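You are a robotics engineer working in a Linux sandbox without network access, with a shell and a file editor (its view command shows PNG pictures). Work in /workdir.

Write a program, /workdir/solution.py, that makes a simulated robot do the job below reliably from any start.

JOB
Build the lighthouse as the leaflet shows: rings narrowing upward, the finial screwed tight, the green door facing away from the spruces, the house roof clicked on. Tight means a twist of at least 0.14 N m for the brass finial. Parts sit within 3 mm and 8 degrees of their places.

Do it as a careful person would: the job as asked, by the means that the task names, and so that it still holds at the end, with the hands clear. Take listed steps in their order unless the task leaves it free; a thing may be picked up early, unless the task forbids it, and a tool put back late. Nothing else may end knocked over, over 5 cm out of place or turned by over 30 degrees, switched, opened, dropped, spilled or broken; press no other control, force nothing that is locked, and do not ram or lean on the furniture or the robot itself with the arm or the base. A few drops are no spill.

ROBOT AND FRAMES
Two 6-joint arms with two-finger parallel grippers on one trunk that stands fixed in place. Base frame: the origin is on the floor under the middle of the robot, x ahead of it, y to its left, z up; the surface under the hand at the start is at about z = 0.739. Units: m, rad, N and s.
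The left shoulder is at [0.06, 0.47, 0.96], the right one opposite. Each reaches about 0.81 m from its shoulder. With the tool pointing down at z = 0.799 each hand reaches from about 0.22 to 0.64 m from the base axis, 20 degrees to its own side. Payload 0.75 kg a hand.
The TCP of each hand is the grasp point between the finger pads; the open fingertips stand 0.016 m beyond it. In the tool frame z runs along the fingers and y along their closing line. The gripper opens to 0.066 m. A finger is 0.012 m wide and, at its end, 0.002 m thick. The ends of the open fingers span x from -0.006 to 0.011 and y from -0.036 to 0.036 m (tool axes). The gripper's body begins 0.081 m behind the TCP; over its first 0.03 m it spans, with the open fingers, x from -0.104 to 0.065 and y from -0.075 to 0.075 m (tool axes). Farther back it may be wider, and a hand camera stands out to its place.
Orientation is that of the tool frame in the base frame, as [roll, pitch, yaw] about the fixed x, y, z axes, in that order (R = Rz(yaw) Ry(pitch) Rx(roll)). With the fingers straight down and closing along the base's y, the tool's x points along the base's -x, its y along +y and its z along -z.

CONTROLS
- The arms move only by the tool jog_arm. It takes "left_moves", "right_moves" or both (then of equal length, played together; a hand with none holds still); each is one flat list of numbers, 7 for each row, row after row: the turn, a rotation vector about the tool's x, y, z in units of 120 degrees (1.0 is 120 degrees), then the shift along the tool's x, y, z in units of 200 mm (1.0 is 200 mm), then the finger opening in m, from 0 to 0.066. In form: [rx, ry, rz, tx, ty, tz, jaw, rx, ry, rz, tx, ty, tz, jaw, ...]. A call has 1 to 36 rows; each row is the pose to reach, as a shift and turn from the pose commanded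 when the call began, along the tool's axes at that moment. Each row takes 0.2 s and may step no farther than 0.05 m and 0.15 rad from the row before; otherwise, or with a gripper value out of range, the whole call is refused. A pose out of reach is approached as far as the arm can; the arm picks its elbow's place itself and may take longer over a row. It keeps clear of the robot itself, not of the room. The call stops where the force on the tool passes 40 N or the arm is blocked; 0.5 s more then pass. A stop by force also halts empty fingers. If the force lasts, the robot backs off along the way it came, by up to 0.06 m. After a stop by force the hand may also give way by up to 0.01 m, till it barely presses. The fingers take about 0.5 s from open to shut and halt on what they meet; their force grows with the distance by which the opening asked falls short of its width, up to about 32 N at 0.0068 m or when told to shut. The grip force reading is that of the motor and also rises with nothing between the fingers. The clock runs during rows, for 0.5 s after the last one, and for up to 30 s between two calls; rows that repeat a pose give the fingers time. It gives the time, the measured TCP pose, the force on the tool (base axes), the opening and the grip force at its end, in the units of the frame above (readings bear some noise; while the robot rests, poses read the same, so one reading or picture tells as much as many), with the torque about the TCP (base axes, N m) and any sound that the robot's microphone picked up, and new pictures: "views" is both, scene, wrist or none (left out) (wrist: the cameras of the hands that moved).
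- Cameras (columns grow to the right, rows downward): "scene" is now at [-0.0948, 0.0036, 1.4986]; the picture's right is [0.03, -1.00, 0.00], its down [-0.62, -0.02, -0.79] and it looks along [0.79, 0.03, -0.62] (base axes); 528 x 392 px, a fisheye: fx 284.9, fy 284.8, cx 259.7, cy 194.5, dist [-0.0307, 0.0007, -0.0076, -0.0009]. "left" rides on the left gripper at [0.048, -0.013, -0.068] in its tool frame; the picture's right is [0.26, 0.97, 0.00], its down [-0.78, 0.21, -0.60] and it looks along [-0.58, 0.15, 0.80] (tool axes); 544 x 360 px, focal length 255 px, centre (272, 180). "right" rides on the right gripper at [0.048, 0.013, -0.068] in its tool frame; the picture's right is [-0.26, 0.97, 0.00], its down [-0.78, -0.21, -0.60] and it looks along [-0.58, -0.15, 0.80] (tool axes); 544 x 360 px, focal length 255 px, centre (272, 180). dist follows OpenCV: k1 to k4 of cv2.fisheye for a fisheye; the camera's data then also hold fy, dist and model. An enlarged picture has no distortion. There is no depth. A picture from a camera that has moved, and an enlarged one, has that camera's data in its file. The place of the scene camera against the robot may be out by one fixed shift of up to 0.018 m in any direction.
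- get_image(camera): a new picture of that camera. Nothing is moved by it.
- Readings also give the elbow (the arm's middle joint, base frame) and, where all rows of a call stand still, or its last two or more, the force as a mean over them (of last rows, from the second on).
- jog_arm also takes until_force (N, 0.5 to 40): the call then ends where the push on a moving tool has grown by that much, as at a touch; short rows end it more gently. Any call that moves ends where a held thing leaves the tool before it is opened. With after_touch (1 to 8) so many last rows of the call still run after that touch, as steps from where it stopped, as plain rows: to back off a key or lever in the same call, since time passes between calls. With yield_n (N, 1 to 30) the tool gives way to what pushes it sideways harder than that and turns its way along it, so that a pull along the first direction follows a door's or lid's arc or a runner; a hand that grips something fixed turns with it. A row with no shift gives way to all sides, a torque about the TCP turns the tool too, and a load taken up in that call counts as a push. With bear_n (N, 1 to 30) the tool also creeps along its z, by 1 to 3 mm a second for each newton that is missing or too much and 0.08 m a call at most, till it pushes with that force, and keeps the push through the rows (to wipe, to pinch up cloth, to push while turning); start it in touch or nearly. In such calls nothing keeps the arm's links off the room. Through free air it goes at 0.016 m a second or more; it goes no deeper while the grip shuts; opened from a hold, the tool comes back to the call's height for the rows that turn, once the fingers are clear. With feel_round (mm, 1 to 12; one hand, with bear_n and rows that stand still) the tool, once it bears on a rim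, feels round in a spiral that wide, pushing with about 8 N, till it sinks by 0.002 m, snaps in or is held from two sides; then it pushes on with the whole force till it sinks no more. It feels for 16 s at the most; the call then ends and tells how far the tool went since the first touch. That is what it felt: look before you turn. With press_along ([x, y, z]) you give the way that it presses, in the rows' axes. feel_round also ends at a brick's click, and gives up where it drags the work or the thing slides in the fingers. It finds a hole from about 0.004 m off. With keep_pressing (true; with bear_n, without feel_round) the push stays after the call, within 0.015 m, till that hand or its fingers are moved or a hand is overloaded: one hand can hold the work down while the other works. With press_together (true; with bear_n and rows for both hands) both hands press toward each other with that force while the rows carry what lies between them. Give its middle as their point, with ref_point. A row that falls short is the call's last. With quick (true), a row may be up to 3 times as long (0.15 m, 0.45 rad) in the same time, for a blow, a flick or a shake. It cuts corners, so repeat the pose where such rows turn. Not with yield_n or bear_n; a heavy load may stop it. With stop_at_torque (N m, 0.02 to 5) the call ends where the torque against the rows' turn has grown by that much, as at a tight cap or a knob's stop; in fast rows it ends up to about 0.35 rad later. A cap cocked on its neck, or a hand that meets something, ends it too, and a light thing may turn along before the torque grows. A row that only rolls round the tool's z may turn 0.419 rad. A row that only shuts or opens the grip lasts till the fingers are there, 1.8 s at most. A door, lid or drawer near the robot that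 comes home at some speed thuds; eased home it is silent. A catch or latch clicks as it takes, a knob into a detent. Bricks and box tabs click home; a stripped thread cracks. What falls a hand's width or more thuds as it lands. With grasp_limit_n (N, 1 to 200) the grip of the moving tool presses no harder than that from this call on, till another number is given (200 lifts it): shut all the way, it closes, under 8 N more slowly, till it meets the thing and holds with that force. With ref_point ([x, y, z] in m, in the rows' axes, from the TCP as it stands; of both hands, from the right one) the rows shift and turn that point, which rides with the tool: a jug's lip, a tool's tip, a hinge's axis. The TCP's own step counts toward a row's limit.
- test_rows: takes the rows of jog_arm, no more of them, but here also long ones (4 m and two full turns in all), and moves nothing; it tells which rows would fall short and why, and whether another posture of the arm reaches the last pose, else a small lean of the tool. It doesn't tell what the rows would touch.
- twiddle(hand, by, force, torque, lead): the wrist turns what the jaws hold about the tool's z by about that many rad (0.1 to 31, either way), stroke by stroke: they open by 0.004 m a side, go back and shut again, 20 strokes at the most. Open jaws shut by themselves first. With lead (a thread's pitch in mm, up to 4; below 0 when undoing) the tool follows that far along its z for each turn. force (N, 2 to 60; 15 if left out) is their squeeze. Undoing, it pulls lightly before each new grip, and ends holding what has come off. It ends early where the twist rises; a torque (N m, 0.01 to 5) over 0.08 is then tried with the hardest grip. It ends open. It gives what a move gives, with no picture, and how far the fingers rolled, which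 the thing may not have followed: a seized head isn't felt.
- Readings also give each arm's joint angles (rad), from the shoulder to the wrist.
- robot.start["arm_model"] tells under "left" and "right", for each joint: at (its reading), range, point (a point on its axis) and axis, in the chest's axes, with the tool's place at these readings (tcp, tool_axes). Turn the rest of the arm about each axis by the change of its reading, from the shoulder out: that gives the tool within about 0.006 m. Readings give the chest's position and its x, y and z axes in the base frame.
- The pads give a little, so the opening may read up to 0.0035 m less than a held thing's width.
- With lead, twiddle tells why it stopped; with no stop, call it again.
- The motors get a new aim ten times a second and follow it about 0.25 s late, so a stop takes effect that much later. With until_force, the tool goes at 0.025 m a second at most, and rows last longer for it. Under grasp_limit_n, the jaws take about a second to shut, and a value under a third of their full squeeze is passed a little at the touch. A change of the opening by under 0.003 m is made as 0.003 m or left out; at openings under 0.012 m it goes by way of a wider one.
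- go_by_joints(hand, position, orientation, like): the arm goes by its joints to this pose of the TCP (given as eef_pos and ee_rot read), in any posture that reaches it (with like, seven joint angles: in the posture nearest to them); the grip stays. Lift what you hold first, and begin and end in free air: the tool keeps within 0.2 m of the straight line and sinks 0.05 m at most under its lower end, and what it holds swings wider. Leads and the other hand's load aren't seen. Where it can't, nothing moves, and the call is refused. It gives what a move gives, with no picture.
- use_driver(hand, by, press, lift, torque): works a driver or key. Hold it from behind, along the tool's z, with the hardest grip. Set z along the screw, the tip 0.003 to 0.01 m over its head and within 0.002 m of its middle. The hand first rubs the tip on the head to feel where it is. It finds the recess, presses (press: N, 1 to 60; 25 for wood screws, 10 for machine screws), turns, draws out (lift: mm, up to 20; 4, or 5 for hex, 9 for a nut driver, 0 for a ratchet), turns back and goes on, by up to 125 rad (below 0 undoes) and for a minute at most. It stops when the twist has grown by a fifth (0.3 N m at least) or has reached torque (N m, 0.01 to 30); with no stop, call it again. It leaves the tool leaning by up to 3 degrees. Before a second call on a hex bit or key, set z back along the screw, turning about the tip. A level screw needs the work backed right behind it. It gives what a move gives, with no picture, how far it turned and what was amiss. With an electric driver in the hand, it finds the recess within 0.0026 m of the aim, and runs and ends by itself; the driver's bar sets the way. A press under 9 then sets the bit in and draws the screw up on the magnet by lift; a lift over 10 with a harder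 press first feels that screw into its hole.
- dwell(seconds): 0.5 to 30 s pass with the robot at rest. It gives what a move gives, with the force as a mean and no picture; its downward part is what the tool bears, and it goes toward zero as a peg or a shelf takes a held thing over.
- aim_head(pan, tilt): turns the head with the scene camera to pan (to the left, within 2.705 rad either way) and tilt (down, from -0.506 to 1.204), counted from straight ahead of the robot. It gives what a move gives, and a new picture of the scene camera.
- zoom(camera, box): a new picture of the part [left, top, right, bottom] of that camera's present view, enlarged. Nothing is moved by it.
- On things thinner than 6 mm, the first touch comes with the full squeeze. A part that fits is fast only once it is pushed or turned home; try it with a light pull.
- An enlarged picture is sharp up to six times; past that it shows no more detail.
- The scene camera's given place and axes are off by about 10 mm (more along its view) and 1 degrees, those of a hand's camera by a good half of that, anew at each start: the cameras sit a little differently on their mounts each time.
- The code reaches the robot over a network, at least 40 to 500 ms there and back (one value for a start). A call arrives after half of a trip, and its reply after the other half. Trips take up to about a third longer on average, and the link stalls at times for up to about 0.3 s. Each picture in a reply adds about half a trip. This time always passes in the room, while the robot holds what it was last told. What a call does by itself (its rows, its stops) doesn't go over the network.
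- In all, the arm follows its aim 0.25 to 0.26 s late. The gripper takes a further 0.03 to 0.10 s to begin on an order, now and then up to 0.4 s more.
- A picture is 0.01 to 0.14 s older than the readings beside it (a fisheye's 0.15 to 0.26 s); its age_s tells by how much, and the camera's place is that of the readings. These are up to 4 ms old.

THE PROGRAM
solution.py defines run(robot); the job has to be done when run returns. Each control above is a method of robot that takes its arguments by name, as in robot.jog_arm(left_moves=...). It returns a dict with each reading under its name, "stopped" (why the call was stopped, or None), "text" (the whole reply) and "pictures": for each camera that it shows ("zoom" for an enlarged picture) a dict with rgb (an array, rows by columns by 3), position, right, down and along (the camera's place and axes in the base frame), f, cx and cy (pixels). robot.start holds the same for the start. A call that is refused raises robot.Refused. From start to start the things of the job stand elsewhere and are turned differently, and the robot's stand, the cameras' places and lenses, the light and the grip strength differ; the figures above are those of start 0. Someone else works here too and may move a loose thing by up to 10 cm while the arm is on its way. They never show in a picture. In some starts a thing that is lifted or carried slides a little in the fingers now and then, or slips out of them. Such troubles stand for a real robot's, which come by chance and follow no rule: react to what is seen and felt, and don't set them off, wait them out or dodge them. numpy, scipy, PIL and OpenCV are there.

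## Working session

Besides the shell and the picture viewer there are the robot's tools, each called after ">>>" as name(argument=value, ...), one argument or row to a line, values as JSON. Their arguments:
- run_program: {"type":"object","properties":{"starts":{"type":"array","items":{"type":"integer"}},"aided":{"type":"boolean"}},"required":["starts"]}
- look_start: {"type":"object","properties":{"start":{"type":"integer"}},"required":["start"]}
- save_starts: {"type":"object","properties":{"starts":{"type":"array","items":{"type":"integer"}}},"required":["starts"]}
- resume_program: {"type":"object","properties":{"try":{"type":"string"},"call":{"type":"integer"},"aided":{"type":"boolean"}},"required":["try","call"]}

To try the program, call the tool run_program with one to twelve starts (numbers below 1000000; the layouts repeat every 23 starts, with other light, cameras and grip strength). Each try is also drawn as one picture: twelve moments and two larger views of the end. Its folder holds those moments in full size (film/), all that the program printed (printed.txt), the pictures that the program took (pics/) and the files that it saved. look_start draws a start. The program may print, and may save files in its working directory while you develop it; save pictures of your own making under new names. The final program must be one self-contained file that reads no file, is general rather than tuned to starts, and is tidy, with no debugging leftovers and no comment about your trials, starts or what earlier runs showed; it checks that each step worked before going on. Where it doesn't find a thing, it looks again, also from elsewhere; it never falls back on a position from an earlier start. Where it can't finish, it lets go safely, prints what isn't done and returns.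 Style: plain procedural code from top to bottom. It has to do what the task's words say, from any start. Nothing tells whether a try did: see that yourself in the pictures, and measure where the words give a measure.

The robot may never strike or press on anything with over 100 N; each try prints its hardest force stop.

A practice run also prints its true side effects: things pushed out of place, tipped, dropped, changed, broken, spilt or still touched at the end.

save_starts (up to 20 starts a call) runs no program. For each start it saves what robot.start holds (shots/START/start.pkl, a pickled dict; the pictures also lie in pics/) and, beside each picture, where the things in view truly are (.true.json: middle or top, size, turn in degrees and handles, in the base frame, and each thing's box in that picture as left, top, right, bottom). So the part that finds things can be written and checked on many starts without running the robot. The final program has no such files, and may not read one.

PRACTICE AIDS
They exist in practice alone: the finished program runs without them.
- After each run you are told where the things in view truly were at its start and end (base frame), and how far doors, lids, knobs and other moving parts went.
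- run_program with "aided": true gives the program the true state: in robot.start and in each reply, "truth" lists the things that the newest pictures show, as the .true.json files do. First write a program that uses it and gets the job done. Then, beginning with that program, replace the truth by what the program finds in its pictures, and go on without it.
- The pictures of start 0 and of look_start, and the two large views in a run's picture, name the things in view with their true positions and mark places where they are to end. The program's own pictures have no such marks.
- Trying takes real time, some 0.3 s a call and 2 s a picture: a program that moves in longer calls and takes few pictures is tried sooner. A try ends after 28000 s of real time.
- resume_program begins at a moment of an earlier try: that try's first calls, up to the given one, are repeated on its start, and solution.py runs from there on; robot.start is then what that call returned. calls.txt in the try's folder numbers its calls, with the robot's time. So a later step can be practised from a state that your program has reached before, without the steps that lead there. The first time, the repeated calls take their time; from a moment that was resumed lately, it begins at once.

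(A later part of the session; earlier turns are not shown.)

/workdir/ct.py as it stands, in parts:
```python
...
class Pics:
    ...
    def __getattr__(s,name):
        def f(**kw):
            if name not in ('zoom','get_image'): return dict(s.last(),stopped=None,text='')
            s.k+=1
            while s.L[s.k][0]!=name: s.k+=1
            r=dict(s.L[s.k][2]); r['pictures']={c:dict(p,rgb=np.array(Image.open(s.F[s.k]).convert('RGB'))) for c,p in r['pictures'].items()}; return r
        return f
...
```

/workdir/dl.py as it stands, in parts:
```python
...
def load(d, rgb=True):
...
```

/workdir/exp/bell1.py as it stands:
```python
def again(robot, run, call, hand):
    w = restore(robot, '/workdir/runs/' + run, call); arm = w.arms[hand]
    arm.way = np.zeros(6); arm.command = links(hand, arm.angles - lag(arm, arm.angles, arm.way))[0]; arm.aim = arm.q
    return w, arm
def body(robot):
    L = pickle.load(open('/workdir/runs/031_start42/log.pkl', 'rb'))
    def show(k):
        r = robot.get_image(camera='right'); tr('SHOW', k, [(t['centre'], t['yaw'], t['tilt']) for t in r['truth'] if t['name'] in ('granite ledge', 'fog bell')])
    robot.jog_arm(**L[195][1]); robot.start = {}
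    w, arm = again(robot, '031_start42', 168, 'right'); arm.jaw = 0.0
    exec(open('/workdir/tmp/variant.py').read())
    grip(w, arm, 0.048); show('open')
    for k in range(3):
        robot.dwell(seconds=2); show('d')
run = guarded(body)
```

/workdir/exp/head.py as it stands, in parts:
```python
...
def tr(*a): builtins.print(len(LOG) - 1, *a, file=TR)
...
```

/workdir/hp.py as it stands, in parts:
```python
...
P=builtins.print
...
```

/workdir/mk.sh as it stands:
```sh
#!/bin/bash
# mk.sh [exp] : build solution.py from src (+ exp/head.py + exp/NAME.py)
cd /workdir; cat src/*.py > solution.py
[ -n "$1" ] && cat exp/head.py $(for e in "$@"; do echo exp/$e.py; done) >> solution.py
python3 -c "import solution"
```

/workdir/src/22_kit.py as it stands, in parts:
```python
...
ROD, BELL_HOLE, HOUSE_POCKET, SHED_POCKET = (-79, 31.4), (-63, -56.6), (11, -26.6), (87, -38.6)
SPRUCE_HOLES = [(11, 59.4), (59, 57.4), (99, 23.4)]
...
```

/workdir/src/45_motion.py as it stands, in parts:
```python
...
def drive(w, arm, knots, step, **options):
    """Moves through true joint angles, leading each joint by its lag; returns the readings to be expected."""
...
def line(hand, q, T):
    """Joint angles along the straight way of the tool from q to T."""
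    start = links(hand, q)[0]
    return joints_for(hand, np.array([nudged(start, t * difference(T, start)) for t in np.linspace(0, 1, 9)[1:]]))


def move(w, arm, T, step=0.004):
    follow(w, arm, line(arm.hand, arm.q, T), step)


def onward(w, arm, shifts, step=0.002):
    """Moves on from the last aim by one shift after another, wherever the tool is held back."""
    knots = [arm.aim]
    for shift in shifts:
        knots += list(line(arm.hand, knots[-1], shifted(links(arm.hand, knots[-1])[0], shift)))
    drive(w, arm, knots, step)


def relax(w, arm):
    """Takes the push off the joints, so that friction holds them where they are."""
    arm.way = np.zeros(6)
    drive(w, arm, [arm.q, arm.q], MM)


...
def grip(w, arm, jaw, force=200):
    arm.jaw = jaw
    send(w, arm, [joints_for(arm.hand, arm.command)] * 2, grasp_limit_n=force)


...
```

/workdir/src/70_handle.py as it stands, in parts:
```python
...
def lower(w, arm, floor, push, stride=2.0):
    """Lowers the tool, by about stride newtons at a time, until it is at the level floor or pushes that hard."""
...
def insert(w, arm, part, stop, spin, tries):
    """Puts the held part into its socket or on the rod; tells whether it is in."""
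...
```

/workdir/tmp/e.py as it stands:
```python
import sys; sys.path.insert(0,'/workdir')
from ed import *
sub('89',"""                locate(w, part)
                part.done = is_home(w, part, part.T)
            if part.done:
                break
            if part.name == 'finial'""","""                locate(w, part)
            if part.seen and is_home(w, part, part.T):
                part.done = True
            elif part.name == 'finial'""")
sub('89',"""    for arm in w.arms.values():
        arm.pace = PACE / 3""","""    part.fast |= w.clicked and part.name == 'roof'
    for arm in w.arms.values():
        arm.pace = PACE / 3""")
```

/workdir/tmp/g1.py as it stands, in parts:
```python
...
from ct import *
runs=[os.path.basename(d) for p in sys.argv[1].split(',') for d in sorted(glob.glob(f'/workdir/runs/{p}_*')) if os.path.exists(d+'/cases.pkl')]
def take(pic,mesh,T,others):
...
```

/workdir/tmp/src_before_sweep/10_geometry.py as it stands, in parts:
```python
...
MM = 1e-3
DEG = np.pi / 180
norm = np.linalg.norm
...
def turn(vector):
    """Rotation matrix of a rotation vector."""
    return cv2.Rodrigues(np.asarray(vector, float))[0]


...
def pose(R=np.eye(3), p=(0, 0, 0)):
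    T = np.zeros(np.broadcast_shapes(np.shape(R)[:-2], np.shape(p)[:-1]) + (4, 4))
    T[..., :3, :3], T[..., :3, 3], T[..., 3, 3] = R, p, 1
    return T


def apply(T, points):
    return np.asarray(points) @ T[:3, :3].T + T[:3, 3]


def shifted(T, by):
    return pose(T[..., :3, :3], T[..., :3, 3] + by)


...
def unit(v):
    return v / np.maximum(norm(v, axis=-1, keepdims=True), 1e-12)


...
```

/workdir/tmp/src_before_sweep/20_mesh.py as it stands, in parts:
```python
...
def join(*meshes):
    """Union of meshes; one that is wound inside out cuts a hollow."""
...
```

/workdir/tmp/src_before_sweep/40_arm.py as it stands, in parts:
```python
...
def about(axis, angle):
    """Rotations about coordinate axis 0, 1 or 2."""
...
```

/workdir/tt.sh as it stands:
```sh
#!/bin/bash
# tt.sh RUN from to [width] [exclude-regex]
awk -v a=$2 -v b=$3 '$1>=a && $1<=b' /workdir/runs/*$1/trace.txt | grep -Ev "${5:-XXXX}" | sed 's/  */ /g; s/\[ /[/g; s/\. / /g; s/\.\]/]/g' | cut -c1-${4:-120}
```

>>> resume_program(
  try="031_start42",
  call=194,
  aided=true,
)

```text
start 42: the program ran to its end; ended at 482 s after 12 calls; force stops 0; side effects: none; picture: runs/034_start42/film.png
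truly, at the start (base frame, m): granite ledge middle [0.523, -0.04, 0.85], turned -174.0 degrees; tower plinth middle [0.422, 0.166, 0.762], turned -111.0 degrees; large red ring middle [0.548, 0.265, 0.768], turned -88.0 degrees; large white ring middle [0.393, 0.405, 0.751], turned 11.0 degrees; medium red ring middle [0.599, 0.107, 0.751], turned 152.0 degrees; medium white ring middle [0.453, 0.269, 0.768], turned -54.0 degrees; small red ring middle [0.607, 0.345, 0.768], turned 102.0 degrees; small white ring middle [0.511, 0.17, 0.768], turned -176.0 degrees; railed gallery middle [0.545, 0.345, 0.768], turned -88.0 degrees; amber lens middle [0.38, -0.253, 0.752], turned 73.0 degrees; lantern window middle [0.424, -0.342, 0.754], turned -45.0 degrees; lantern dome middle [0.612, 0.226, 0.768], turned 154.0 degrees; keeper house middle [0.547, -0.249, 0.775], turned 20.0 degrees; brick chimney middle [0.453, -0.285, 0.774], turned -106.0 degrees; oil shed middle [0.633, -0.46, 0.759], turned 13.0 degrees; toy spruce middle [0.598, -0.185, 0.776], turned 25.0 degrees
truly, at the end (base frame, m): granite ledge middle [0.39, -0.014, 0.85], turned 138.0 degrees; tower plinth middle [0.422, 0.166, 0.762], turned -111.0 degrees; large red ring middle [0.548, 0.265, 0.768], turned -88.0 degrees; large white ring middle [0.393, 0.405, 0.751], turned 11.0 degrees; medium red ring middle [0.599, 0.107, 0.751], turned 152.0 degrees; medium white ring middle [0.453, 0.269, 0.768], turned -54.0 degrees; small red ring middle [0.607, 0.345, 0.768], turned 102.0 degrees; small white ring middle [0.511, 0.17, 0.768], turned -176.0 degrees; railed gallery middle [0.545, 0.345, 0.768], turned -88.0 degrees; amber lens middle [0.38, -0.253, 0.752], turned 73.0 degrees; lantern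 dome middle [0.612, 0.226, 0.768], turned 154.0 degrees; keeper house middle [0.547, -0.249, 0.775], turned 20.0 degrees; oil shed middle [0.633, -0.46, 0.759], turned 13.0 degrees; toy spruce middle [0.598, -0.185, 0.776], turned 25.0 degrees; toy spruce middle [0.667, -0.345, 0.782], turned -88.0 degrees; fog bell middle [0.472, -0.014, 0.779], turned 78.0 degrees
13 calls 21s cpu 2s 193MB;
```

```bash
cd /workdir && cat runs/034_start42/trace.txt | cut -c1-200
```

```text
3   on 3.0 [459.6  -9.9 790.4] lag -0.6 F [-2.3 -2.7 -1.5]
4 SHOW up [([0.39, -0.014, 0.85], 138.0, 0), ([0.473, -0.013, 0.783], 78.0, 2)]
5 grip 0.048 () gap 47.6 off [0.1 1.2 1.2] F [ 1.5  3.1 -1.5]
6 SHOW open [([0.39, -0.014, 0.85], 138.0, 0), ([0.472, -0.014, 0.779], 78.0, 0)]
8 SHOW d [([0.39, -0.014, 0.85], 138.0, 0), ([0.472, -0.014, 0.779], 78.0, 0)]
10 SHOW d [([0.39, -0.014, 0.85], 138.0, 0), ([0.472, -0.014, 0.779], 78.0, 0)]
12 SHOW d [([0.39, -0.014, 0.85], 138.0, 0), ([0.472, -0.014, 0.779], 78.0, 0)]
```

```bash
cd /workdir && cat > tmp/variant.py <<'E'
def state():
    r = robot.get_image(camera='right'); return {t['name']: t for t in r['truth']}
home = arm.tcp; axis = apply(home, np.array([3.3, 0, 5]) * MM); rng = np.random.default_rng(1)
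for k in range(60):
    press = k >= 30
    onward(w, arm, [0.006 * Z])
    T = pose(about(2, -3 * DEG), axis) @ shifted(home, -axis)
    drive(w, arm, [arm.aim, *line(arm.hand, arm.aim, shifted(T, np.array([*rng.normal(0, 1, 2), 6]) * MM))], 0.003); arm.friction = 1
    if press: lower(w, arm, home[2, 3] - 4 * MM, 5, 4)
    else: lower(w, arm, home[2, 3] + 4.5 * MM, 3)
    F = arm.force; relax(w, arm); a = state().get('fog bell'); grip(w, arm, 0.04); robot.dwell(seconds=1.5); s = state(); b = s.get('fog bell'); led = s['granite ledge']
    tr('CYC', k, press, F, a and (a['centre'], a['tilt']), b and (b['centre'], b['yaw'], b['tilt']), led['centre'], led['yaw'])
    if b and norm((np.array(b['centre']) - led['centre'] - about(2, led['yaw'] * DEG) @ [-.0607, -.0545, 0])[:2]) > 0.004: break
    for _ in range(3):
        if norm((arm.tcp - home)[:3, 3]) > MM or _ == 0: move(w, arm, home)
    grip(w, arm, 0.0); arm.aim = arm.q
E
sed -i "s/exec(open('\/workdir\/tmp\/variant.py').read())/exec(open('\/workdir\/tmp\/variant.py').read(), {**globals(), **locals()})/" exp/bell1.py; ./mk.sh bell1
```

```text
(no output)
```

>>> resume_program(
  try="031_start42",
  call=194,
  aided=true,
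)

```text
start 42: the program ran to its end; ended at 543 s after 54 calls; force stops 0; side effects: none; picture: runs/035_start42/film.png
truly, at the start (base frame, m): granite ledge middle [0.523, -0.04, 0.85], turned -174.0 degrees; tower plinth middle [0.422, 0.166, 0.762], turned -111.0 degrees; large red ring middle [0.548, 0.265, 0.768], turned -88.0 degrees; large white ring middle [0.393, 0.405, 0.751], turned 11.0 degrees; medium red ring middle [0.599, 0.107, 0.751], turned 152.0 degrees; medium white ring middle [0.453, 0.269, 0.768], turned -54.0 degrees; small red ring middle [0.607, 0.345, 0.768], turned 102.0 degrees; small white ring middle [0.511, 0.17, 0.768], turned -176.0 degrees; railed gallery middle [0.545, 0.345, 0.768], turned -88.0 degrees; amber lens middle [0.38, -0.253, 0.752], turned 73.0 degrees; lantern window middle [0.424, -0.342, 0.754], turned -45.0 degrees; lantern dome middle [0.612, 0.226, 0.768], turned 154.0 degrees; keeper house middle [0.547, -0.249, 0.775], turned 20.0 degrees; brick chimney middle [0.453, -0.285, 0.774], turned -106.0 degrees; oil shed middle [0.633, -0.46, 0.759], turned 13.0 degrees; toy spruce middle [0.598, -0.185, 0.776], turned 25.0 degrees
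truly, at the end (base frame, m): granite ledge middle [0.41, -0.003, 0.85], turned 137.0 degrees; tower plinth middle [0.422, 0.166, 0.762], turned -111.0 degrees; large red ring middle [0.548, 0.265, 0.768], turned -88.0 degrees; large white ring middle [0.393, 0.405, 0.751], turned 11.0 degrees; medium red ring middle [0.599, 0.107, 0.751], turned 152.0 degrees; medium white ring middle [0.453, 0.269, 0.768], turned -54.0 degrees; small red ring middle [0.607, 0.345, 0.768], turned 102.0 degrees; small white ring middle [0.511, 0.17, 0.768], turned -176.0 degrees; railed gallery middle [0.545, 0.345, 0.768], turned -88.0 degrees; amber lens middle [0.38, -0.253, 0.752], turned 73.0 degrees; lantern dome middle [0.612, 0.226, 0.768], turned 154.0 degrees; keeper house middle [0.547, -0.249, 0.775], turned 20.0 degrees; oil shed middle [0.633, -0.46, 0.759], turned 13.0 degrees; toy spruce middle [0.598, -0.185, 0.776], turned 25.0 degrees; toy spruce middle [0.667, -0.345, 0.782], turned -88.0 degrees; fog bell middle [0.48, -0.009, 0.779], turned 95.0 degrees
55 calls 130s cpu 2s 193MB;
```

```bash
cd /workdir && grep CYC runs/035_start42/trace.txt | sed 's/0\.//g; s/, / /g; s/ CYC//' | cut -c1-130
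```

```text
9 0 False [-3.3 -6.4  2.4] ([473 -013 783] 2) ([471 -014 779] 76.0 0) [39 -014 85] 138.0
23 1 False [-3.1 -5.3  2.7] ([472 -013 78] 1) ([472 -013 779] 73.0 0) [39 -014 85] 138.0
35 2 False [-5.2 -7.   4. ] ([472 -014 782] 1) ([472 -014 779] 70 0) [39 -014 85] 138.0
46 3 False [-4.  -6.3  1.7] ([472 -014 783] 1) ([466 -014 781] 100 4) [394 -011 85] 138.0
```

```bash
cd /workdir && cat > tmp/variant.py <<'E'
def state():
    r = robot.get_image(camera='right'); s = {t['name']: t for t in r['truth']}; b = s.get('fog bell'); led = s['granite ledge']
    if not b: return '-', False
    off = (np.array(b['centre']) - led['centre'] - about(2, led['yaw'] * DEG) @ [-.0607, -.0545, -.071]) / MM
    return f"{off[0]:.0f},{off[1]:.0f},{off[2]:.0f}y{b['yaw']:.0f}t{b['tilt']}".replace('-0', '0'), norm(off[:2]) > 4
home = arm.tcp; axis = apply(home, np.array([3.3, 0, 5]) * MM); rng = np.random.default_rng(2)
for k in range(14):
    onward(w, arm, [0.006 * Z])
    T = pose(about(2, 6 * DEG), axis) @ shifted(home, -axis)
    drive(w, arm, [arm.aim, *line(arm.hand, arm.aim, shifted(T, np.array([*rng.normal(0, 1, 2), 6]) * MM))], 0.003); arm.friction = 1
    lower(w, arm, home[2, 3] + 4.5 * MM, 3)
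    relax(w, arm); out = [state()]; grip(w, arm, 0.04); out += [state() for _ in range(5)]; robot.dwell(seconds=5); out += [state()]
    if not out[-1][1] and k < 4:
        for j in range(2):
            move(w, arm, home); arm.friction = 1; lower(w, arm, home[2, 3] - 12 * MM, 6, 4); z = arm.tcp[2, 3] - home[2, 3]; robot.dwell(seconds=3); onward(w, arm, [0.01 * Z]); out += [(f'tap{z / MM:.0f}', False), state()]
    tr('CYC', k, *[o[0] for o in out])
    if out[-1][1]: break
    for _ in range(3):
        if norm((arm.tcp - home)[:3, 3]) > MM or _ == 0: move(w, arm, home)
    grip(w, arm, 0.0); arm.aim = arm.q
E
```

```text
(no output)
```

>>> resume_program(
  try="031_start42",
  call=194,
  aided=true,
)

```text
start 42: the program ran to its end; ended at 548 s after 54 calls; force stops 0; side effects: none; picture: runs/036_start42/film.png
truly, at the start (base frame, m): granite ledge middle [0.523, -0.04, 0.85], turned -174.0 degrees; tower plinth middle [0.422, 0.166, 0.762], turned -111.0 degrees; large red ring middle [0.548, 0.265, 0.768], turned -88.0 degrees; large white ring middle [0.393, 0.405, 0.751], turned 11.0 degrees; medium red ring middle [0.599, 0.107, 0.751], turned 152.0 degrees; medium white ring middle [0.453, 0.269, 0.768], turned -54.0 degrees; small red ring middle [0.607, 0.345, 0.768], turned 102.0 degrees; small white ring middle [0.511, 0.17, 0.768], turned -176.0 degrees; railed gallery middle [0.545, 0.345, 0.768], turned -88.0 degrees; amber lens middle [0.38, -0.253, 0.752], turned 73.0 degrees; lantern window middle [0.424, -0.342, 0.754], turned -45.0 degrees; lantern dome middle [0.612, 0.226, 0.768], turned 154.0 degrees; keeper house middle [0.547, -0.249, 0.775], turned 20.0 degrees; brick chimney middle [0.453,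 -0.285, 0.774], turned -106.0 degrees; oil shed middle [0.633, -0.46, 0.759], turned 13.0 degrees; toy spruce middle [0.598, -0.185, 0.776], turned 25.0 degrees
truly, at the end (base frame, m): granite ledge middle [0.396, -0.008, 0.85], turned 136.0 degrees; tower plinth middle [0.422, 0.166, 0.762], turned -111.0 degrees; large red ring middle [0.548, 0.265, 0.768], turned -88.0 degrees; large white ring middle [0.393, 0.405, 0.751], turned 11.0 degrees; medium red ring middle [0.599, 0.107, 0.751], turned 152.0 degrees; medium white ring middle [0.453, 0.269, 0.768], turned -54.0 degrees; small red ring middle [0.607, 0.345, 0.768], turned 102.0 degrees; small white ring middle [0.511, 0.17, 0.768], turned -176.0 degrees; railed gallery middle [0.545, 0.345, 0.768], turned -88.0 degrees; amber lens middle [0.38, -0.253, 0.752], turned 73.0 degrees; lantern dome middle [0.612, 0.226, 0.768], turned 154.0 degrees; keeper house middle [0.547, -0.249, 0.775], turned 20.0 degrees; oil shed middle [0.633, -0.46, 0.759], turned 13.0 degrees; toy spruce middle [0.598, -0.185, 0.776], turned 25.0 degrees; toy spruce middle [0.667, -0.345, 0.782], turned -88.0 degrees; fog bell middle [0.482, 0.001, 0.78], turned 50.0 degrees
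55 calls 132s cpu 2s 192MB;
```

```bash
cd /workdir && grep CYC runs/036_start42/trace.txt | cut -c1-200
```

```text
29 CYC 0 1,1,1y84t1 1,1,0y84t0 1,1,0y84t0 1,1,0y84t0 1,1,0y84t0 1,1,0y84t0 1,1,0y84t0 tap-7 1,1,0y84t0 tap-7 1,1,0y84t0
46 CYC 1 -2,0,7y89t7 2,5,0y63t1 2,6,0y64t0 3,7,0y54t0 2,6,0y64t1 2,8,0y64t2 3,11,0y61t0
```

```bash
cd /workdir && cat > tmp/variant.py <<'E'
def state():
    r = robot.get_image(camera='right'); s = {t['name']: t for t in r['truth']}; b = s.get('fog bell'); led = s['granite ledge']
    if not b: return '-', False
    off = (np.array(b['centre']) - led['centre'] - about(2, led['yaw'] * DEG) @ [-.0607, -.0545, -.071]) / MM
    return f"{off[0]:.0f},{off[1]:.0f},{off[2]:.0f}y{b['yaw']:.0f}t{b['tilt']}".replace('-0', '0'), norm(off[:2]) > 4
home = arm.tcp; axis = apply(home, np.array([3.3, 0, 5]) * MM) - 0.018 * Z; rng = np.random.default_rng(3)
for k in range(45):
    if k:
        onward(w, arm, [0.006 * Z])
        T = pose(turn([*rng.normal(0, 1.5 * DEG, 2), -2 * DEG]), axis) @ shifted(home, -axis)
        drive(w, arm, [arm.aim, *line(arm.hand, arm.aim, shifted(T, np.array([*rng.normal(0, .7, 2), 6]) * MM))], 0.003); arm.friction = 1
        lower(w, arm, home[2, 3] - 4 * MM, 5, 4)
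    out = [state()]
    if k < 22: grip(w, arm, 0.0, 2); out += [state()]
    relax(w, arm); out += [state()]; grip(w, arm, 0.04); robot.dwell(seconds=2.5); out += [state()]
    tr('CYC', k, *[o[0] for o in out])
    if out[-1][1]: break
    for _ in range(3):
        if norm((arm.tcp - home)[:3, 3]) > MM or _ == 0: move(w, arm, home)
    grip(w, arm, 0.0); arm.aim = arm.q
E
```

```text
(no output)
```

>>> resume_program(
  try="031_start42",
  call=194,
  aided=true,
)

```text
start 42: the program ran to its end; ended at 513 s after 35 calls; force stops 0; side effects: none; picture: runs/037_start42/film.png
truly, at the start (base frame, m): granite ledge middle [0.523, -0.04, 0.85], turned -174.0 degrees; tower plinth middle [0.422, 0.166, 0.762], turned -111.0 degrees; large red ring middle [0.548, 0.265, 0.768], turned -88.0 degrees; large white ring middle [0.393, 0.405, 0.751], turned 11.0 degrees; medium red ring middle [0.599, 0.107, 0.751], turned 152.0 degrees; medium white ring middle [0.453, 0.269, 0.768], turned -54.0 degrees; small red ring middle [0.607, 0.345, 0.768], turned 102.0 degrees; small white ring middle [0.511, 0.17, 0.768], turned -176.0 degrees; railed gallery middle [0.545, 0.345, 0.768], turned -88.0 degrees; amber lens middle [0.38, -0.253, 0.752], turned 73.0 degrees; lantern window middle [0.424, -0.342, 0.754], turned -45.0 degrees; lantern dome middle [0.612, 0.226, 0.768], turned 154.0 degrees; keeper house middle [0.547, -0.249, 0.775], turned 20.0 degrees; brick chimney middle [0.453, -0.285, 0.774], turned -106.0 degrees; oil shed middle [0.633, -0.46, 0.759], turned 13.0 degrees; toy spruce middle [0.598, -0.185, 0.776], turned 25.0 degrees
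truly, at the end (base frame, m): granite ledge middle [0.417, -0.009, 0.85], turned 129.0 degrees; tower plinth middle [0.422, 0.166, 0.762], turned -111.0 degrees; large red ring middle [0.548, 0.265, 0.768], turned -88.0 degrees; large white ring middle [0.393, 0.405, 0.751], turned 11.0 degrees; medium red ring middle [0.599, 0.107, 0.751], turned 152.0 degrees; medium white ring middle [0.453, 0.269, 0.768], turned -54.0 degrees; small red ring middle [0.607, 0.345, 0.768], turned 102.0 degrees; small white ring middle [0.511, 0.17, 0.768], turned -176.0 degrees; railed gallery middle [0.545, 0.345, 0.768], turned -88.0 degrees; amber lens middle [0.38, -0.253, 0.752], turned 73.0 degrees; lantern dome middle [0.612, 0.226, 0.768], turned 154.0 degrees; keeper house middle [0.547, -0.249, 0.775], turned 20.0 degrees; oil shed middle [0.633, -0.46, 0.759], turned 13.0 degrees; toy spruce middle [0.598, -0.185, 0.776], turned 25.0 degrees; toy spruce middle [0.667, -0.345, 0.782], turned -88.0 degrees; fog bell middle [0.493, -0.03, 0.779], turned -18.0 degrees
36 calls 80s cpu 2s 193MB;
```

```bash
cd /workdir && grep CYC runs/037_start42/trace.txt | cut -d' ' -f3- | cut -c1-200
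```

```text
0 0,1,1y78t2 2,1,4y82t6 2,1,4y83t6 0,1,0y5t0
1 0,-1,1y3t3 0,0,1y3t3 0,-1,1y3t3 -3,-7,0y-7t2
```

```bash
cd /workdir && cat > tmp/yw.py <<'E'
import sys; sys.path.insert(0,'/workdir')
from ct import *
holes=np.array([BELL_HOLE,*SPRUCE_HOLES])
for d in sorted(d for p in sys.argv[1].split(',') for d in glob.glob(f'/workdir/runs/{p}_*')):
    L=pickle.load(open(d+'/log.pkl','rb')); seq=[[] for _ in holes]; size=None
    for i,l in enumerate(L):
        tr_=l[2].get('truth') if l[2]['pictures'] else None
        if not tr_: continue
        led=[t for t in tr_ if t['name']=='granite ledge']
        if not led: continue
        led=led[0]; size=led['size'][0]/.258
        for t in tr_:
            if t['name'] in('fog bell','toy spruce'):
                p=about(2,-led['yaw']*DEG)@(np.array(t['centre'])-led['centre'])/MM/size; k=norm(holes-p[:2],axis=1).argmin()
                if norm(holes[k]-p[:2])<12 and -80<p[2]<(-70 if t['name']=='fog bell' else -62):
                    y=(t['yaw']-led['yaw'])%360
                    if not seq[k] or abs((y-seq[k][-1][1]+180)%360-180)>2 or abs(t['tilt']-seq[k][-1][2])>0: seq[k].append((i,y,t['tilt']))
    P(d[-11:].replace('_start','_'),f'{size:.3f}',' | '.join(' '.join(f"{(y-s[0][1]+180)%360-180:.0f}t{t}"+(f'@{i-s[0][0]}' if i-s[0][0]>12 else '') for i,y,t in s[:6]) for s in seq))
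E
python3 tmp/yw.py 019,020,021,027,030,031 | cut -c1-170
```

```text
/019_0 0.946  |  | 0t0 | 0t0
/019_3 0.992  |  | 0t2 0t0 | 0t1 0t0
/019_5 0.988  | 0t0 |  | 0t4 0t0
/019_7 0.942  | 0t2 0t0 | 0t3 0t0 | 
/020_2 0.977  | 0t0 |  | 
/020_4 0.926  |  | 0t3 0t0 | 0t2 0t0
/020_6 0.981  |  | 0t0 | 0t1 0t0
/020_9 0.981  | 0t0 |  | 0t4 0t0 1t5@32 1t0@36
/021_1 0.953  | 0t1 0t0 |  | 0t0
021_10 0.950  | 0t0 | 0t1 1t0 | 
021_11 1.000  |  |  | 0t1 0t0
/021_8 0.926  | 0t1 0t0 |  | 
027_24 0.953  | 0t1 0t0 |  | 0t0
027_26 0.992  | 0t1 0t0 |  | 0t1 0t0
027_29 0.981  |  |  | 
027_33 0.950  | 0t0 | 0t4 1t0 | 
030_37 0.953  | 0t1 0t0 |  | 0t0
030_40 0.942  | 0t0 | 0t0 | 0t0
030_41 0.938  |  | 0t0 | 0t0 -10t6@577 3t7@652 2t6@721
030_43 0.957  |  | 0t1 0t0 | 0t3 0t0
030_44 0.926  | 0t2 0t0 | 0t1 1t0 | 
030_45 0.934  | 0t1 0t0 | 0t0 | 
031_35 0.938  | 0t1 0t0 | 0t5 | 0t0
031_36 0.969  |  | 0t1 0t0 | 0t0
031_38 0.961  | 0t1 0t0 |  | 0t5 0t0
031_39 0.926  | 0t0 | 0t0 | 0t2 0t0
031_42 0.961  |  | 0t10 -1t2 -1t5 -2t2 -1t5 -1t2@13 | 
031_63 0.942  | 0t0 |  | 
```

```bash
cd /workdir && cat > tmp/yw2.py <<'E'
import sys; sys.path.insert(0,'/workdir')
from ct import *
for d in sorted(d for p in sys.argv[1].split(',') for d in glob.glob(f'/workdir/runs/{p}_*')):
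    L=pickle.load(open(d+'/log.pkl','rb')); seq=[]; sz=None
    for i,l in enumerate(L):
        tr_=l[2].get('truth') if l[2]['pictures'] else None
        if not tr_: continue
        led=[t for t in tr_ if t['name']=='granite ledge']
        if not led: continue
        led=led[0]; size=led['size'][0]/.258
        for t in tr_:
            if t['name']=='fog bell':
                sz=t['size']
                p=about(2,-led['yaw']*DEG)@(np.array(t['centre'])-led['centre'])/MM/size
                if norm(BELL_HOLE-p[:2])<14 and p[2]<-66:
                    y=(t['yaw']-led['yaw'])%360
                    if not seq or abs((y-seq[-1][1]+180)%360-180)>1 or abs(t['tilt']-seq[-1][2])>0: seq.append((i,y,t['tilt']))
                    last=i
    P(d[-11:].replace('_start','_'),sz,' '.join(f"{y:.0f}t{t}@{i}" for i,y,t in seq[:7]),last if seq else '')
E
python3 tmp/yw2.py 014,019,020,021,027,030,031 | cut -c1-170
```

```text
/014_0 None  
/014_7 None  
/019_0 None  
/019_3 None  
/019_5 None  
/019_7 None  
/020_2 None  
/020_4 None  
/020_6 None  
/020_9 None  
/021_1 None  
021_10 None  
021_11 None  
/021_8 None  
027_24 None  
027_26 None  
027_29 None  
027_33 None  
030_37 None  
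030_40 None  
030_41 None  
030_43 None  
030_44 None  
030_45 None  
031_35 None  
031_36 None  
031_38 None  
031_39 None  
031_42 None  
031_63 None  
```

```bash
cd /workdir; for r in runs/030* runs/031*; do echo -n "$r "; awk '/===== /{f=($3=="bell")} f' $r/trace.txt | grep -E "=====|plan bell|sits|let go" | tail -n +1 | awk '/=====/{a=$1} /plan/{p=$NF} /sits/&&!s{s=$0} /let go/&&!l{l=$1; g=$(NF-2)} END{print a,l,p,g,s}'; done | cut -c1-150
```

```text
runs/030_start37 234 258 g0.1r-15>-15G0 14.8 258 sits True [0.7 0.5 0.3] [0.1 0.1 0.1]
runs/030_start40 301 343 g0.1r0>0G0 14.3 343 sits True [-0.4 -0.8  0.6] [0.2 0.1 0. ]
runs/030_start41 188 214 g0.1r-30>-30G0 15.2 214 sits True [ 0.6 -0.2  0.4] [-0.4 -0.  -0.1]
runs/030_start43 261 288 g0.1r-22>-23G0 15.4 288 sits True [-0.1 -0.3  0.4] [-0.3  0.6 -0.1]
runs/030_start44 310 333 g0.1r-7>-7G0 14.6 333 sits True [-0.5 -0.1  1.5] [-0.3  0.1 -0.1]
runs/030_start45 278 322 g0.1r-22>-23G0 14.9 322 sits True [ 0.5 -0.   1.4] [-1.3  0.5 -0.2]
runs/031_start35 294 315 g0.5r47>-38G0 13.6 346 sits True [ 0.3 -0.3  1. ] [-0.8 -0.8 -0. ]
runs/031_start36 175 201 g0.5r40>-45G0 16.0 201 sits True [0.2 0.6 0.8] [-2.7 -1.2 -0. ]
runs/031_start38 291 328 g0.1r-22>-23G0 15.6 328 sits True [0.1 0.7 1.1] [-1.7  0.7 -0.3]
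runs/031_start39 317 343 g0.1r-38>-38G0 15.2 343 sits True [ 1.  -0.7  0.3] [-0.4  0.  -0. ]
runs/031_start42 168 194 g0.2r-37>-37G0 16.7 194 sits True [0.6 0.3 0.4] [-0.1  2.3 -0.1]
runs/031_start63 303 327 g0.1r0>-0G0 14.9 327 sits True [-0.4 -0.4  0.9] [ 0.  -0.2  0.1]
```

```bash
cd /workdir && ls runs/031_start36/w1*.pkl | tr '\n' ' '; sed -i "s/031_start42/031_start36/g; s/L\[195\]/L[202]/; s/168, 'right'/175, 'right'/" exp/bell1.py; sed -i "s/if k < 22: grip/if False: grip/; s/range(45)/range(30)/; s/-.0607, -.0545/-.061, -.0549/" tmp/variant.py; ./mk.sh bell1; ./tt.sh 031_start36 199 204 120
```

```text
runs/031_start36/w112.pkl runs/031_start36/w143.pkl runs/031_start36/w175.pkl 199 on -4.2 [0.1 0.1 -10.8] lag 3.5 F [-3.8 -4.6 4.2]
200 on -4.2 [0 1.1 -10.9] lag 7.7 F [-5.1 -7.5 8.6]
201 inhand [0.4 0 -0.4] [-0.3 3.4 0.3] 0.77
201 sits True [0.2 0.6 0.8] [-2.7 -1.2 -0 ]
201 let go [0 1.1 7.7] rot [0.5 -0 -0 ] F [-5.1 -7.5 8.6] M [-0.07, 0.09, 0.04] roll -0.048 gap 16.0 grip 33.6
203 grip 0.04101222797595539 () gap 41.0 off [-0.1 -0 -0 ] F [1.1 2 -0.8]
```

>>> resume_program(
  try="031_start36",
  call=201,
  aided=true,
)

```text
start 36: the program ran to its end; ended at 951 s after 425 calls; force stops 0; side effects: none; picture: runs/038_start36/film.png
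truly, at the start (base frame, m): granite ledge middle [0.477, 0.033, 0.844], turned -91.0 degrees; tower plinth middle [0.441, 0.228, 0.757], turned 22.0 degrees; large red ring middle [0.544, 0.317, 0.761], turned -94.0 degrees; large white ring middle [0.414, 0.412, 0.756], turned 34.0 degrees; medium red ring middle [0.631, 0.161, 0.744], turned -124.0 degrees; medium white ring middle [0.405, 0.328, 0.754], turned 74.0 degrees; small red ring middle [0.7, 0.375, 0.753], turned 68.0 degrees; small white ring middle [0.654, 0.242, 0.761], turned 59.0 degrees; railed gallery middle [0.55, 0.398, 0.761], turned -94.0 degrees; amber lens middle [0.341, -0.206, 0.746], turned 32.0 degrees; lantern window middle [0.346, -0.237, 0.747], turned 177.0 degrees; lantern dome middle [0.629, 0.311, 0.761], turned -94.0 degrees; keeper house middle [0.48, -0.182, 0.768], turned -70.0 degrees; brick chimney middle [0.425, -0.291, 0.767], turned -115.0 degrees; oil shed middle [0.504, -0.405, 0.752], turned 175.0 degrees; toy spruce middle [0.544, -0.136, 0.769], turned -43.0 degrees
truly, at the end (base frame, m): granite ledge middle [0.381, 0.04, 0.844], turned -35.0 degrees; tower plinth middle [0.441, 0.228, 0.757], turned 22.0 degrees; large red ring middle [0.544, 0.317, 0.761], turned -94.0 degrees; large white ring middle [0.414, 0.412, 0.756], turned 34.0 degrees; medium red ring middle [0.631, 0.161, 0.744], turned -124.0 degrees; medium white ring middle [0.405, 0.328, 0.754], turned 74.0 degrees; small red ring middle [0.7, 0.375, 0.753], turned 68.0 degrees; small white ring middle [0.654, 0.242, 0.761], turned 59.0 degrees; railed gallery middle [0.55, 0.398, 0.761], turned -94.0 degrees; amber lens middle [0.341, -0.206, 0.746], turned 32.0 degrees; lantern dome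 middle [0.629, 0.311, 0.761], turned -94.0 degrees; keeper house middle [0.48, -0.182, 0.768], turned -70.0 degrees; oil shed middle [0.504, -0.405, 0.752], turned 175.0 degrees; toy spruce middle [0.46, 0.052, 0.779], turned -68.0 degrees; toy spruce middle [0.391, -0.124, 0.769], turned -7.0 degrees; toy spruce middle [0.423, 0.08, 0.779], turned 48.0 degrees
426 calls 694s cpu 5s 189MB;
```

```bash
cd /workdir; grep CYC runs/038_start36/trace.txt | cut -d' ' -f3- | cut -c1-200
```

```text
0 - - -
1 - - -
2 - - -
3 - - -
4 - - -
5 - - -
6 - - -
7 - - -
8 - - -
9 - - -
10 - - -
11 - - -
12 - - -
13 - - -
14 - - -
15 - - -
16 - - -
17 - - -
18 - - -
19 - - -
20 - - -
21 - - -
22 - - -
23 - - -
24 - - -
25 - - -
26 - - -
27 - - -
28 - - -
29 - - -
```

```bash
cd /workdir && grep "grip 0.0 " runs/038_start36/trace.txt | awk '{printf "%s ", $6}'; python3 - <<'E'
import cv2,glob,numpy as np
fs=sorted(glob.glob('/workdir/runs/038_start36/pics/*right.png'))[-94:-4][2::3]
ims=[cv2.imread(f)[50:300,220:370] for f in fs]
cv2.imwrite('/workdir/tmp/a.png',np.vstack([np.hstack(ims[k:k+10]) for k in (0,10,20)]))
E
```

```text
16.4 0.0 0.0 0.0 0.0 0.0 0.0 0.0 0.0 0.0 0.0 0.0 0.0 0.0 0.0 0.0 0.0 0.0 0.0 0.0 0.0 0.0 0.0 0.0 0.0 0.0 0.0 0.0 0.0 0.0 
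```

View /workdir/tmp/a.png

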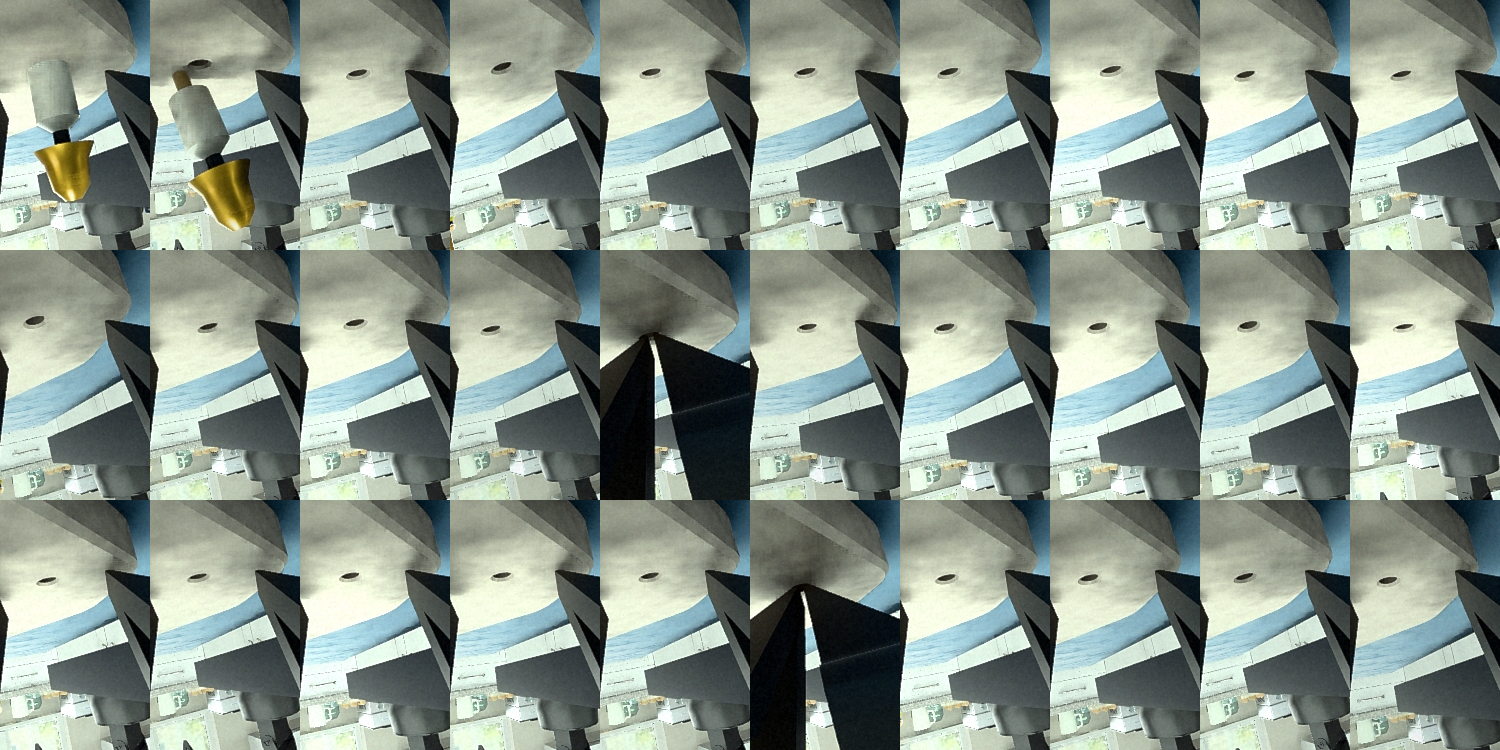

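```bash
cd /workdir && cat > tmp/variant.py <<'E'
home = arm.tcp; axis = apply(home, np.array([3.3, 0, 9]) * MM) - 0.018 * Z; rng = np.random.default_rng(3)
for k in range(20):
    if k:
        T = pose(turn([*rng.normal(0, 1.5 * DEG, 2), -2 * DEG]), axis) @ shifted(arm.tcp, -axis)
        drive(w, arm, [arm.aim, *line(arm.hand, arm.aim, shifted(T, np.array([*rng.normal(0, .7, 2), 2.5]) * MM))], 0.003); arm.friction = 1
        if k % 2: lower(w, arm, home[2, 3] - 4 * MM, 5, 4)
    relax(w, arm); z = (arm.tcp - home)[2, 3]; grip(w, arm, 0.04); robot.dwell(seconds=2.5)
    led = [t for t in robot.get_image(camera='right')['truth'] if t['name'] == 'granite ledge'][0]
    tr('CYC', k, round(z / MM, 1), led['centre'][:2], led['yaw'])
    for _ in range(3):
        if norm((arm.tcp - home)[:3, 3]) > MM or _ == 0: move(w, arm, home)
    grip(w, arm, 0.0); arm.aim = arm.q
    if arm.gap < .01: break
E
```

```text
(no output)
```

>>> resume_program(
  try="031_start36",
  call=201,
  aided=true,
)

```text
start 36: the program ran to its end; ended at 445 s after 26 calls; force stops 1, the hardest at 251 N; side effects: none; picture: runs/039_start36/film.png
truly, at the start (base frame, m): granite ledge middle [0.477, 0.033, 0.844], turned -91.0 degrees; tower plinth middle [0.441, 0.228, 0.757], turned 22.0 degrees; large red ring middle [0.544, 0.317, 0.761], turned -94.0 degrees; large white ring middle [0.414, 0.412, 0.756], turned 34.0 degrees; medium red ring middle [0.631, 0.161, 0.744], turned -124.0 degrees; medium white ring middle [0.405, 0.328, 0.754], turned 74.0 degrees; small red ring middle [0.7, 0.375, 0.753], turned 68.0 degrees; small white ring middle [0.654, 0.242, 0.761], turned 59.0 degrees; railed gallery middle [0.55, 0.398, 0.761], turned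 -94.0 degrees; amber lens middle [0.341, -0.206, 0.746], turned 32.0 degrees; lantern window middle [0.346, -0.237, 0.747], turned 177.0 degrees; lantern dome middle [0.629, 0.311, 0.761], turned -94.0 degrees; keeper house middle [0.48, -0.182, 0.768], turned -70.0 degrees; brick chimney middle [0.425, -0.291, 0.767], turned -115.0 degrees; oil shed middle [0.504, -0.405, 0.752], turned 175.0 degrees; toy spruce middle [0.544, -0.136, 0.769], turned -43.0 degrees
truly, at the end (base frame, m): granite ledge middle [0.38, 0.028, 0.844], turned -27.0 degrees; tower plinth middle [0.441, 0.228, 0.757], turned 22.0 degrees; large red ring middle [0.544, 0.317, 0.761], turned -94.0 degrees; large white ring middle [0.414, 0.412, 0.756], turned 34.0 degrees; medium red ring middle [0.631, 0.161, 0.744], turned -124.0 degrees; medium white ring middle [0.405, 0.328, 0.754], turned 74.0 degrees; small red ring middle [0.7, 0.375, 0.753], turned 68.0 degrees; small white ring middle [0.654, 0.242, 0.761], turned 59.0 degrees; railed gallery middle [0.55, 0.398, 0.761], turned -94.0 degrees; amber lens middle [0.341, -0.206, 0.746], turned 32.0 degrees; lantern window middle [0.346, -0.237, 0.747], turned 177.0 degrees; lantern dome middle [0.629, 0.311, 0.761], turned -94.0 degrees; toy spruce middle [0.391, -0.124, 0.769], turned -7.0 degrees; toy spruce middle [0.413, 0.072, 0.78], turned 49.0 degrees; fog bell middle [0.3, -0.002, 0.773], turned 95.0 degrees; house part board middle [0.5, -0.271, 0.742], turned -94.0 degrees
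27 calls 78s cpu 2s 185MB;       ~^^^^^^^^^
  File "solution.py", line 878, in grip
    send(w, arm, [joints_for(arm.hand, arm.command)] * 2, grasp_limit_n=force)
    ~~~~^^^^^^^^^^^^^^^^^^^^^^^^^^^^^^^^^^^^^^^^^^^^^^^^^^^^^^^^^^^^^^^^^^^^^^
  File "solution.py", line 820, in send
    raise Mishap(reply['stopped'] or 'a pose was out of reach')
<run_path>.Mishap: stopped in row 1 (right hand): the force on the tool passed its limit at 251 N (the readings are from after the stop); the commanded pose is now the measured one
```

```bash
cd /workdir; grep CYC runs/039_start36/trace.txt | cut -d' ' -f3- | tr '\n' ';'; python3 - <<'E'
import cv2,glob,numpy as np
n=open('/workdir/runs/039_start36/trace.txt').read().count('CYC')
fs=sorted(glob.glob('/workdir/runs/039_start36/pics/*right.png'))[-4-n:-4]
ims=[cv2.imread(f)[50:300,220:370] for f in fs]; ims+=[ims[0]*0]*(20-n)
cv2.imwrite('/workdir/tmp/a.png',np.vstack([np.hstack(ims[k:k+10]) for k in (0,10)]))
E
```

```text
0 0.0 [0.378, 0.04] -33.0;1 0.3 [0.378, 0.04] -33.0;2 0.6 [0.377, 0.038] -32.0;Traceback (most recent call last):
  File "<stdin>", line 4, in <module>
IndexError: list index out of range
```

View /workdir/tmp/a.png

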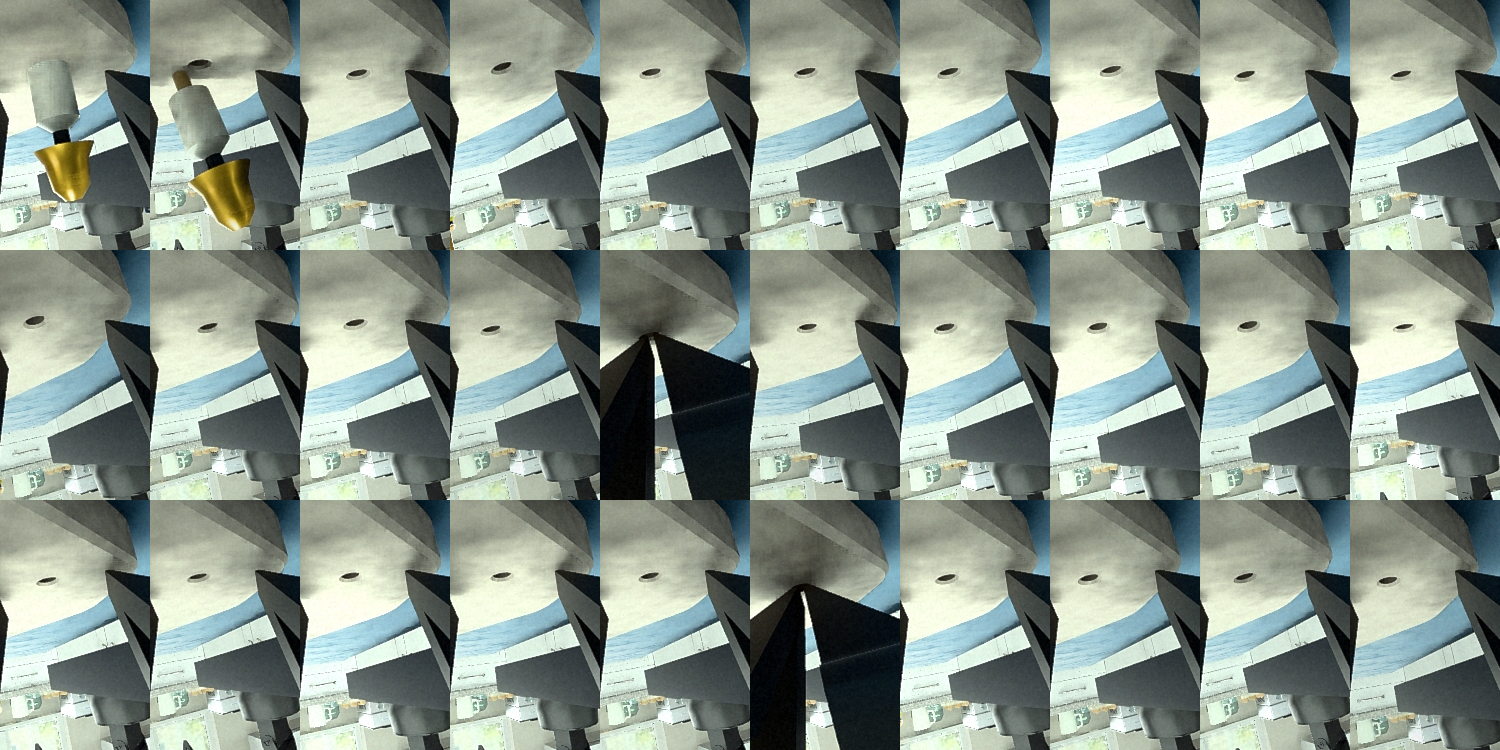

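```bash
cd /workdir; sed -i "s/031_start36/031_start42/g; s/L\[202\]/L[195]/; s/175, 'right'/168, 'right'/" exp/bell1.py; ./mk.sh bell1; sed -n 78,81p src/22_kit.py; cat > tmp/variant.py <<'E'
def state():
    r = robot.get_image(camera='right'); s = {t['name']: t for t in r['truth']}; b = s.get('fog bell'); led = s['granite ledge']
    if not b: return '-', True
    off = (np.array(b['centre']) - led['centre'] - about(2, led['yaw'] * DEG) @ [-.0607, -.0545, -.071]) / MM
    return f"{off[0]:.0f},{off[1]:.0f},{off[2]:.0f}y{b['yaw']:.0f}t{b['tilt']}".replace('-0', '0'), norm(off[:2]) > 3
home = shifted(arm.tcp, 0.003 * arm.tcp[:3, 2] + 0.003 * unit(arm.tcp[:3, 2] * [1, 1, 0])); rng = np.random.default_rng(3)
axis = apply(arm.tcp, np.array([3.3, 0, 11]) * MM) - 0.018 * Z
onward(w, arm, [0.003 * Z])
for k in range(21):
    if k:
        T = pose(turn([*rng.normal(0, .7 * DEG, 2), -2 * DEG]), axis) @ shifted(arm.tcp, -axis)
        drive(w, arm, [arm.aim, *line(arm.hand, arm.aim, shifted(T, np.array([*rng.normal(0, .7, 2), 4]) * MM))], 0.003); arm.friction = 1
        lower(w, arm, home[2, 3] - 4 * MM, 5, 4); relax(w, arm)
    g = arm.gap; out = [state()]; grip(w, arm, 0.048); robot.dwell(seconds=2.5); out += [state()]; robot.dwell(seconds=1); out += [state()]
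    tr('CYC', k, round(g / MM, 1), *[o[0] for o in out])
    if out[-1][1] or out[-1] != out[-2]: break
    for _ in range(4):
        if norm((arm.tcp - home)[:3, 3]) > MM or _ == 0: move(w, arm, home)
    grip(w, arm, 0.0); arm.aim = arm.q
E
```

```text
MESHES = {
    'bell post': lathe([(0, 0), (4.2, 0), (6.2, 1), (6.2, 12), (16, 12), (16, 31.6), (9, 35), (5.2, 35), (5.2, 41.5), (21.6, 41.5),
                        (15.7, 45.7), (12.5, 55.3), (5.7, 59.4), (0, 59.4)], [WOOD] * 3 + [WHITE] * 4 + [BLACK] + [BRASS] * 5, n=24),
    'spruce': lathe([(0, 0), (4.4, 0), (6.2, 1), (6.2, 12), (11, 12), (11, 19.2), (28, 19.2), (28, 29.3), (18.6, 39.3), (23, 39.3),
```

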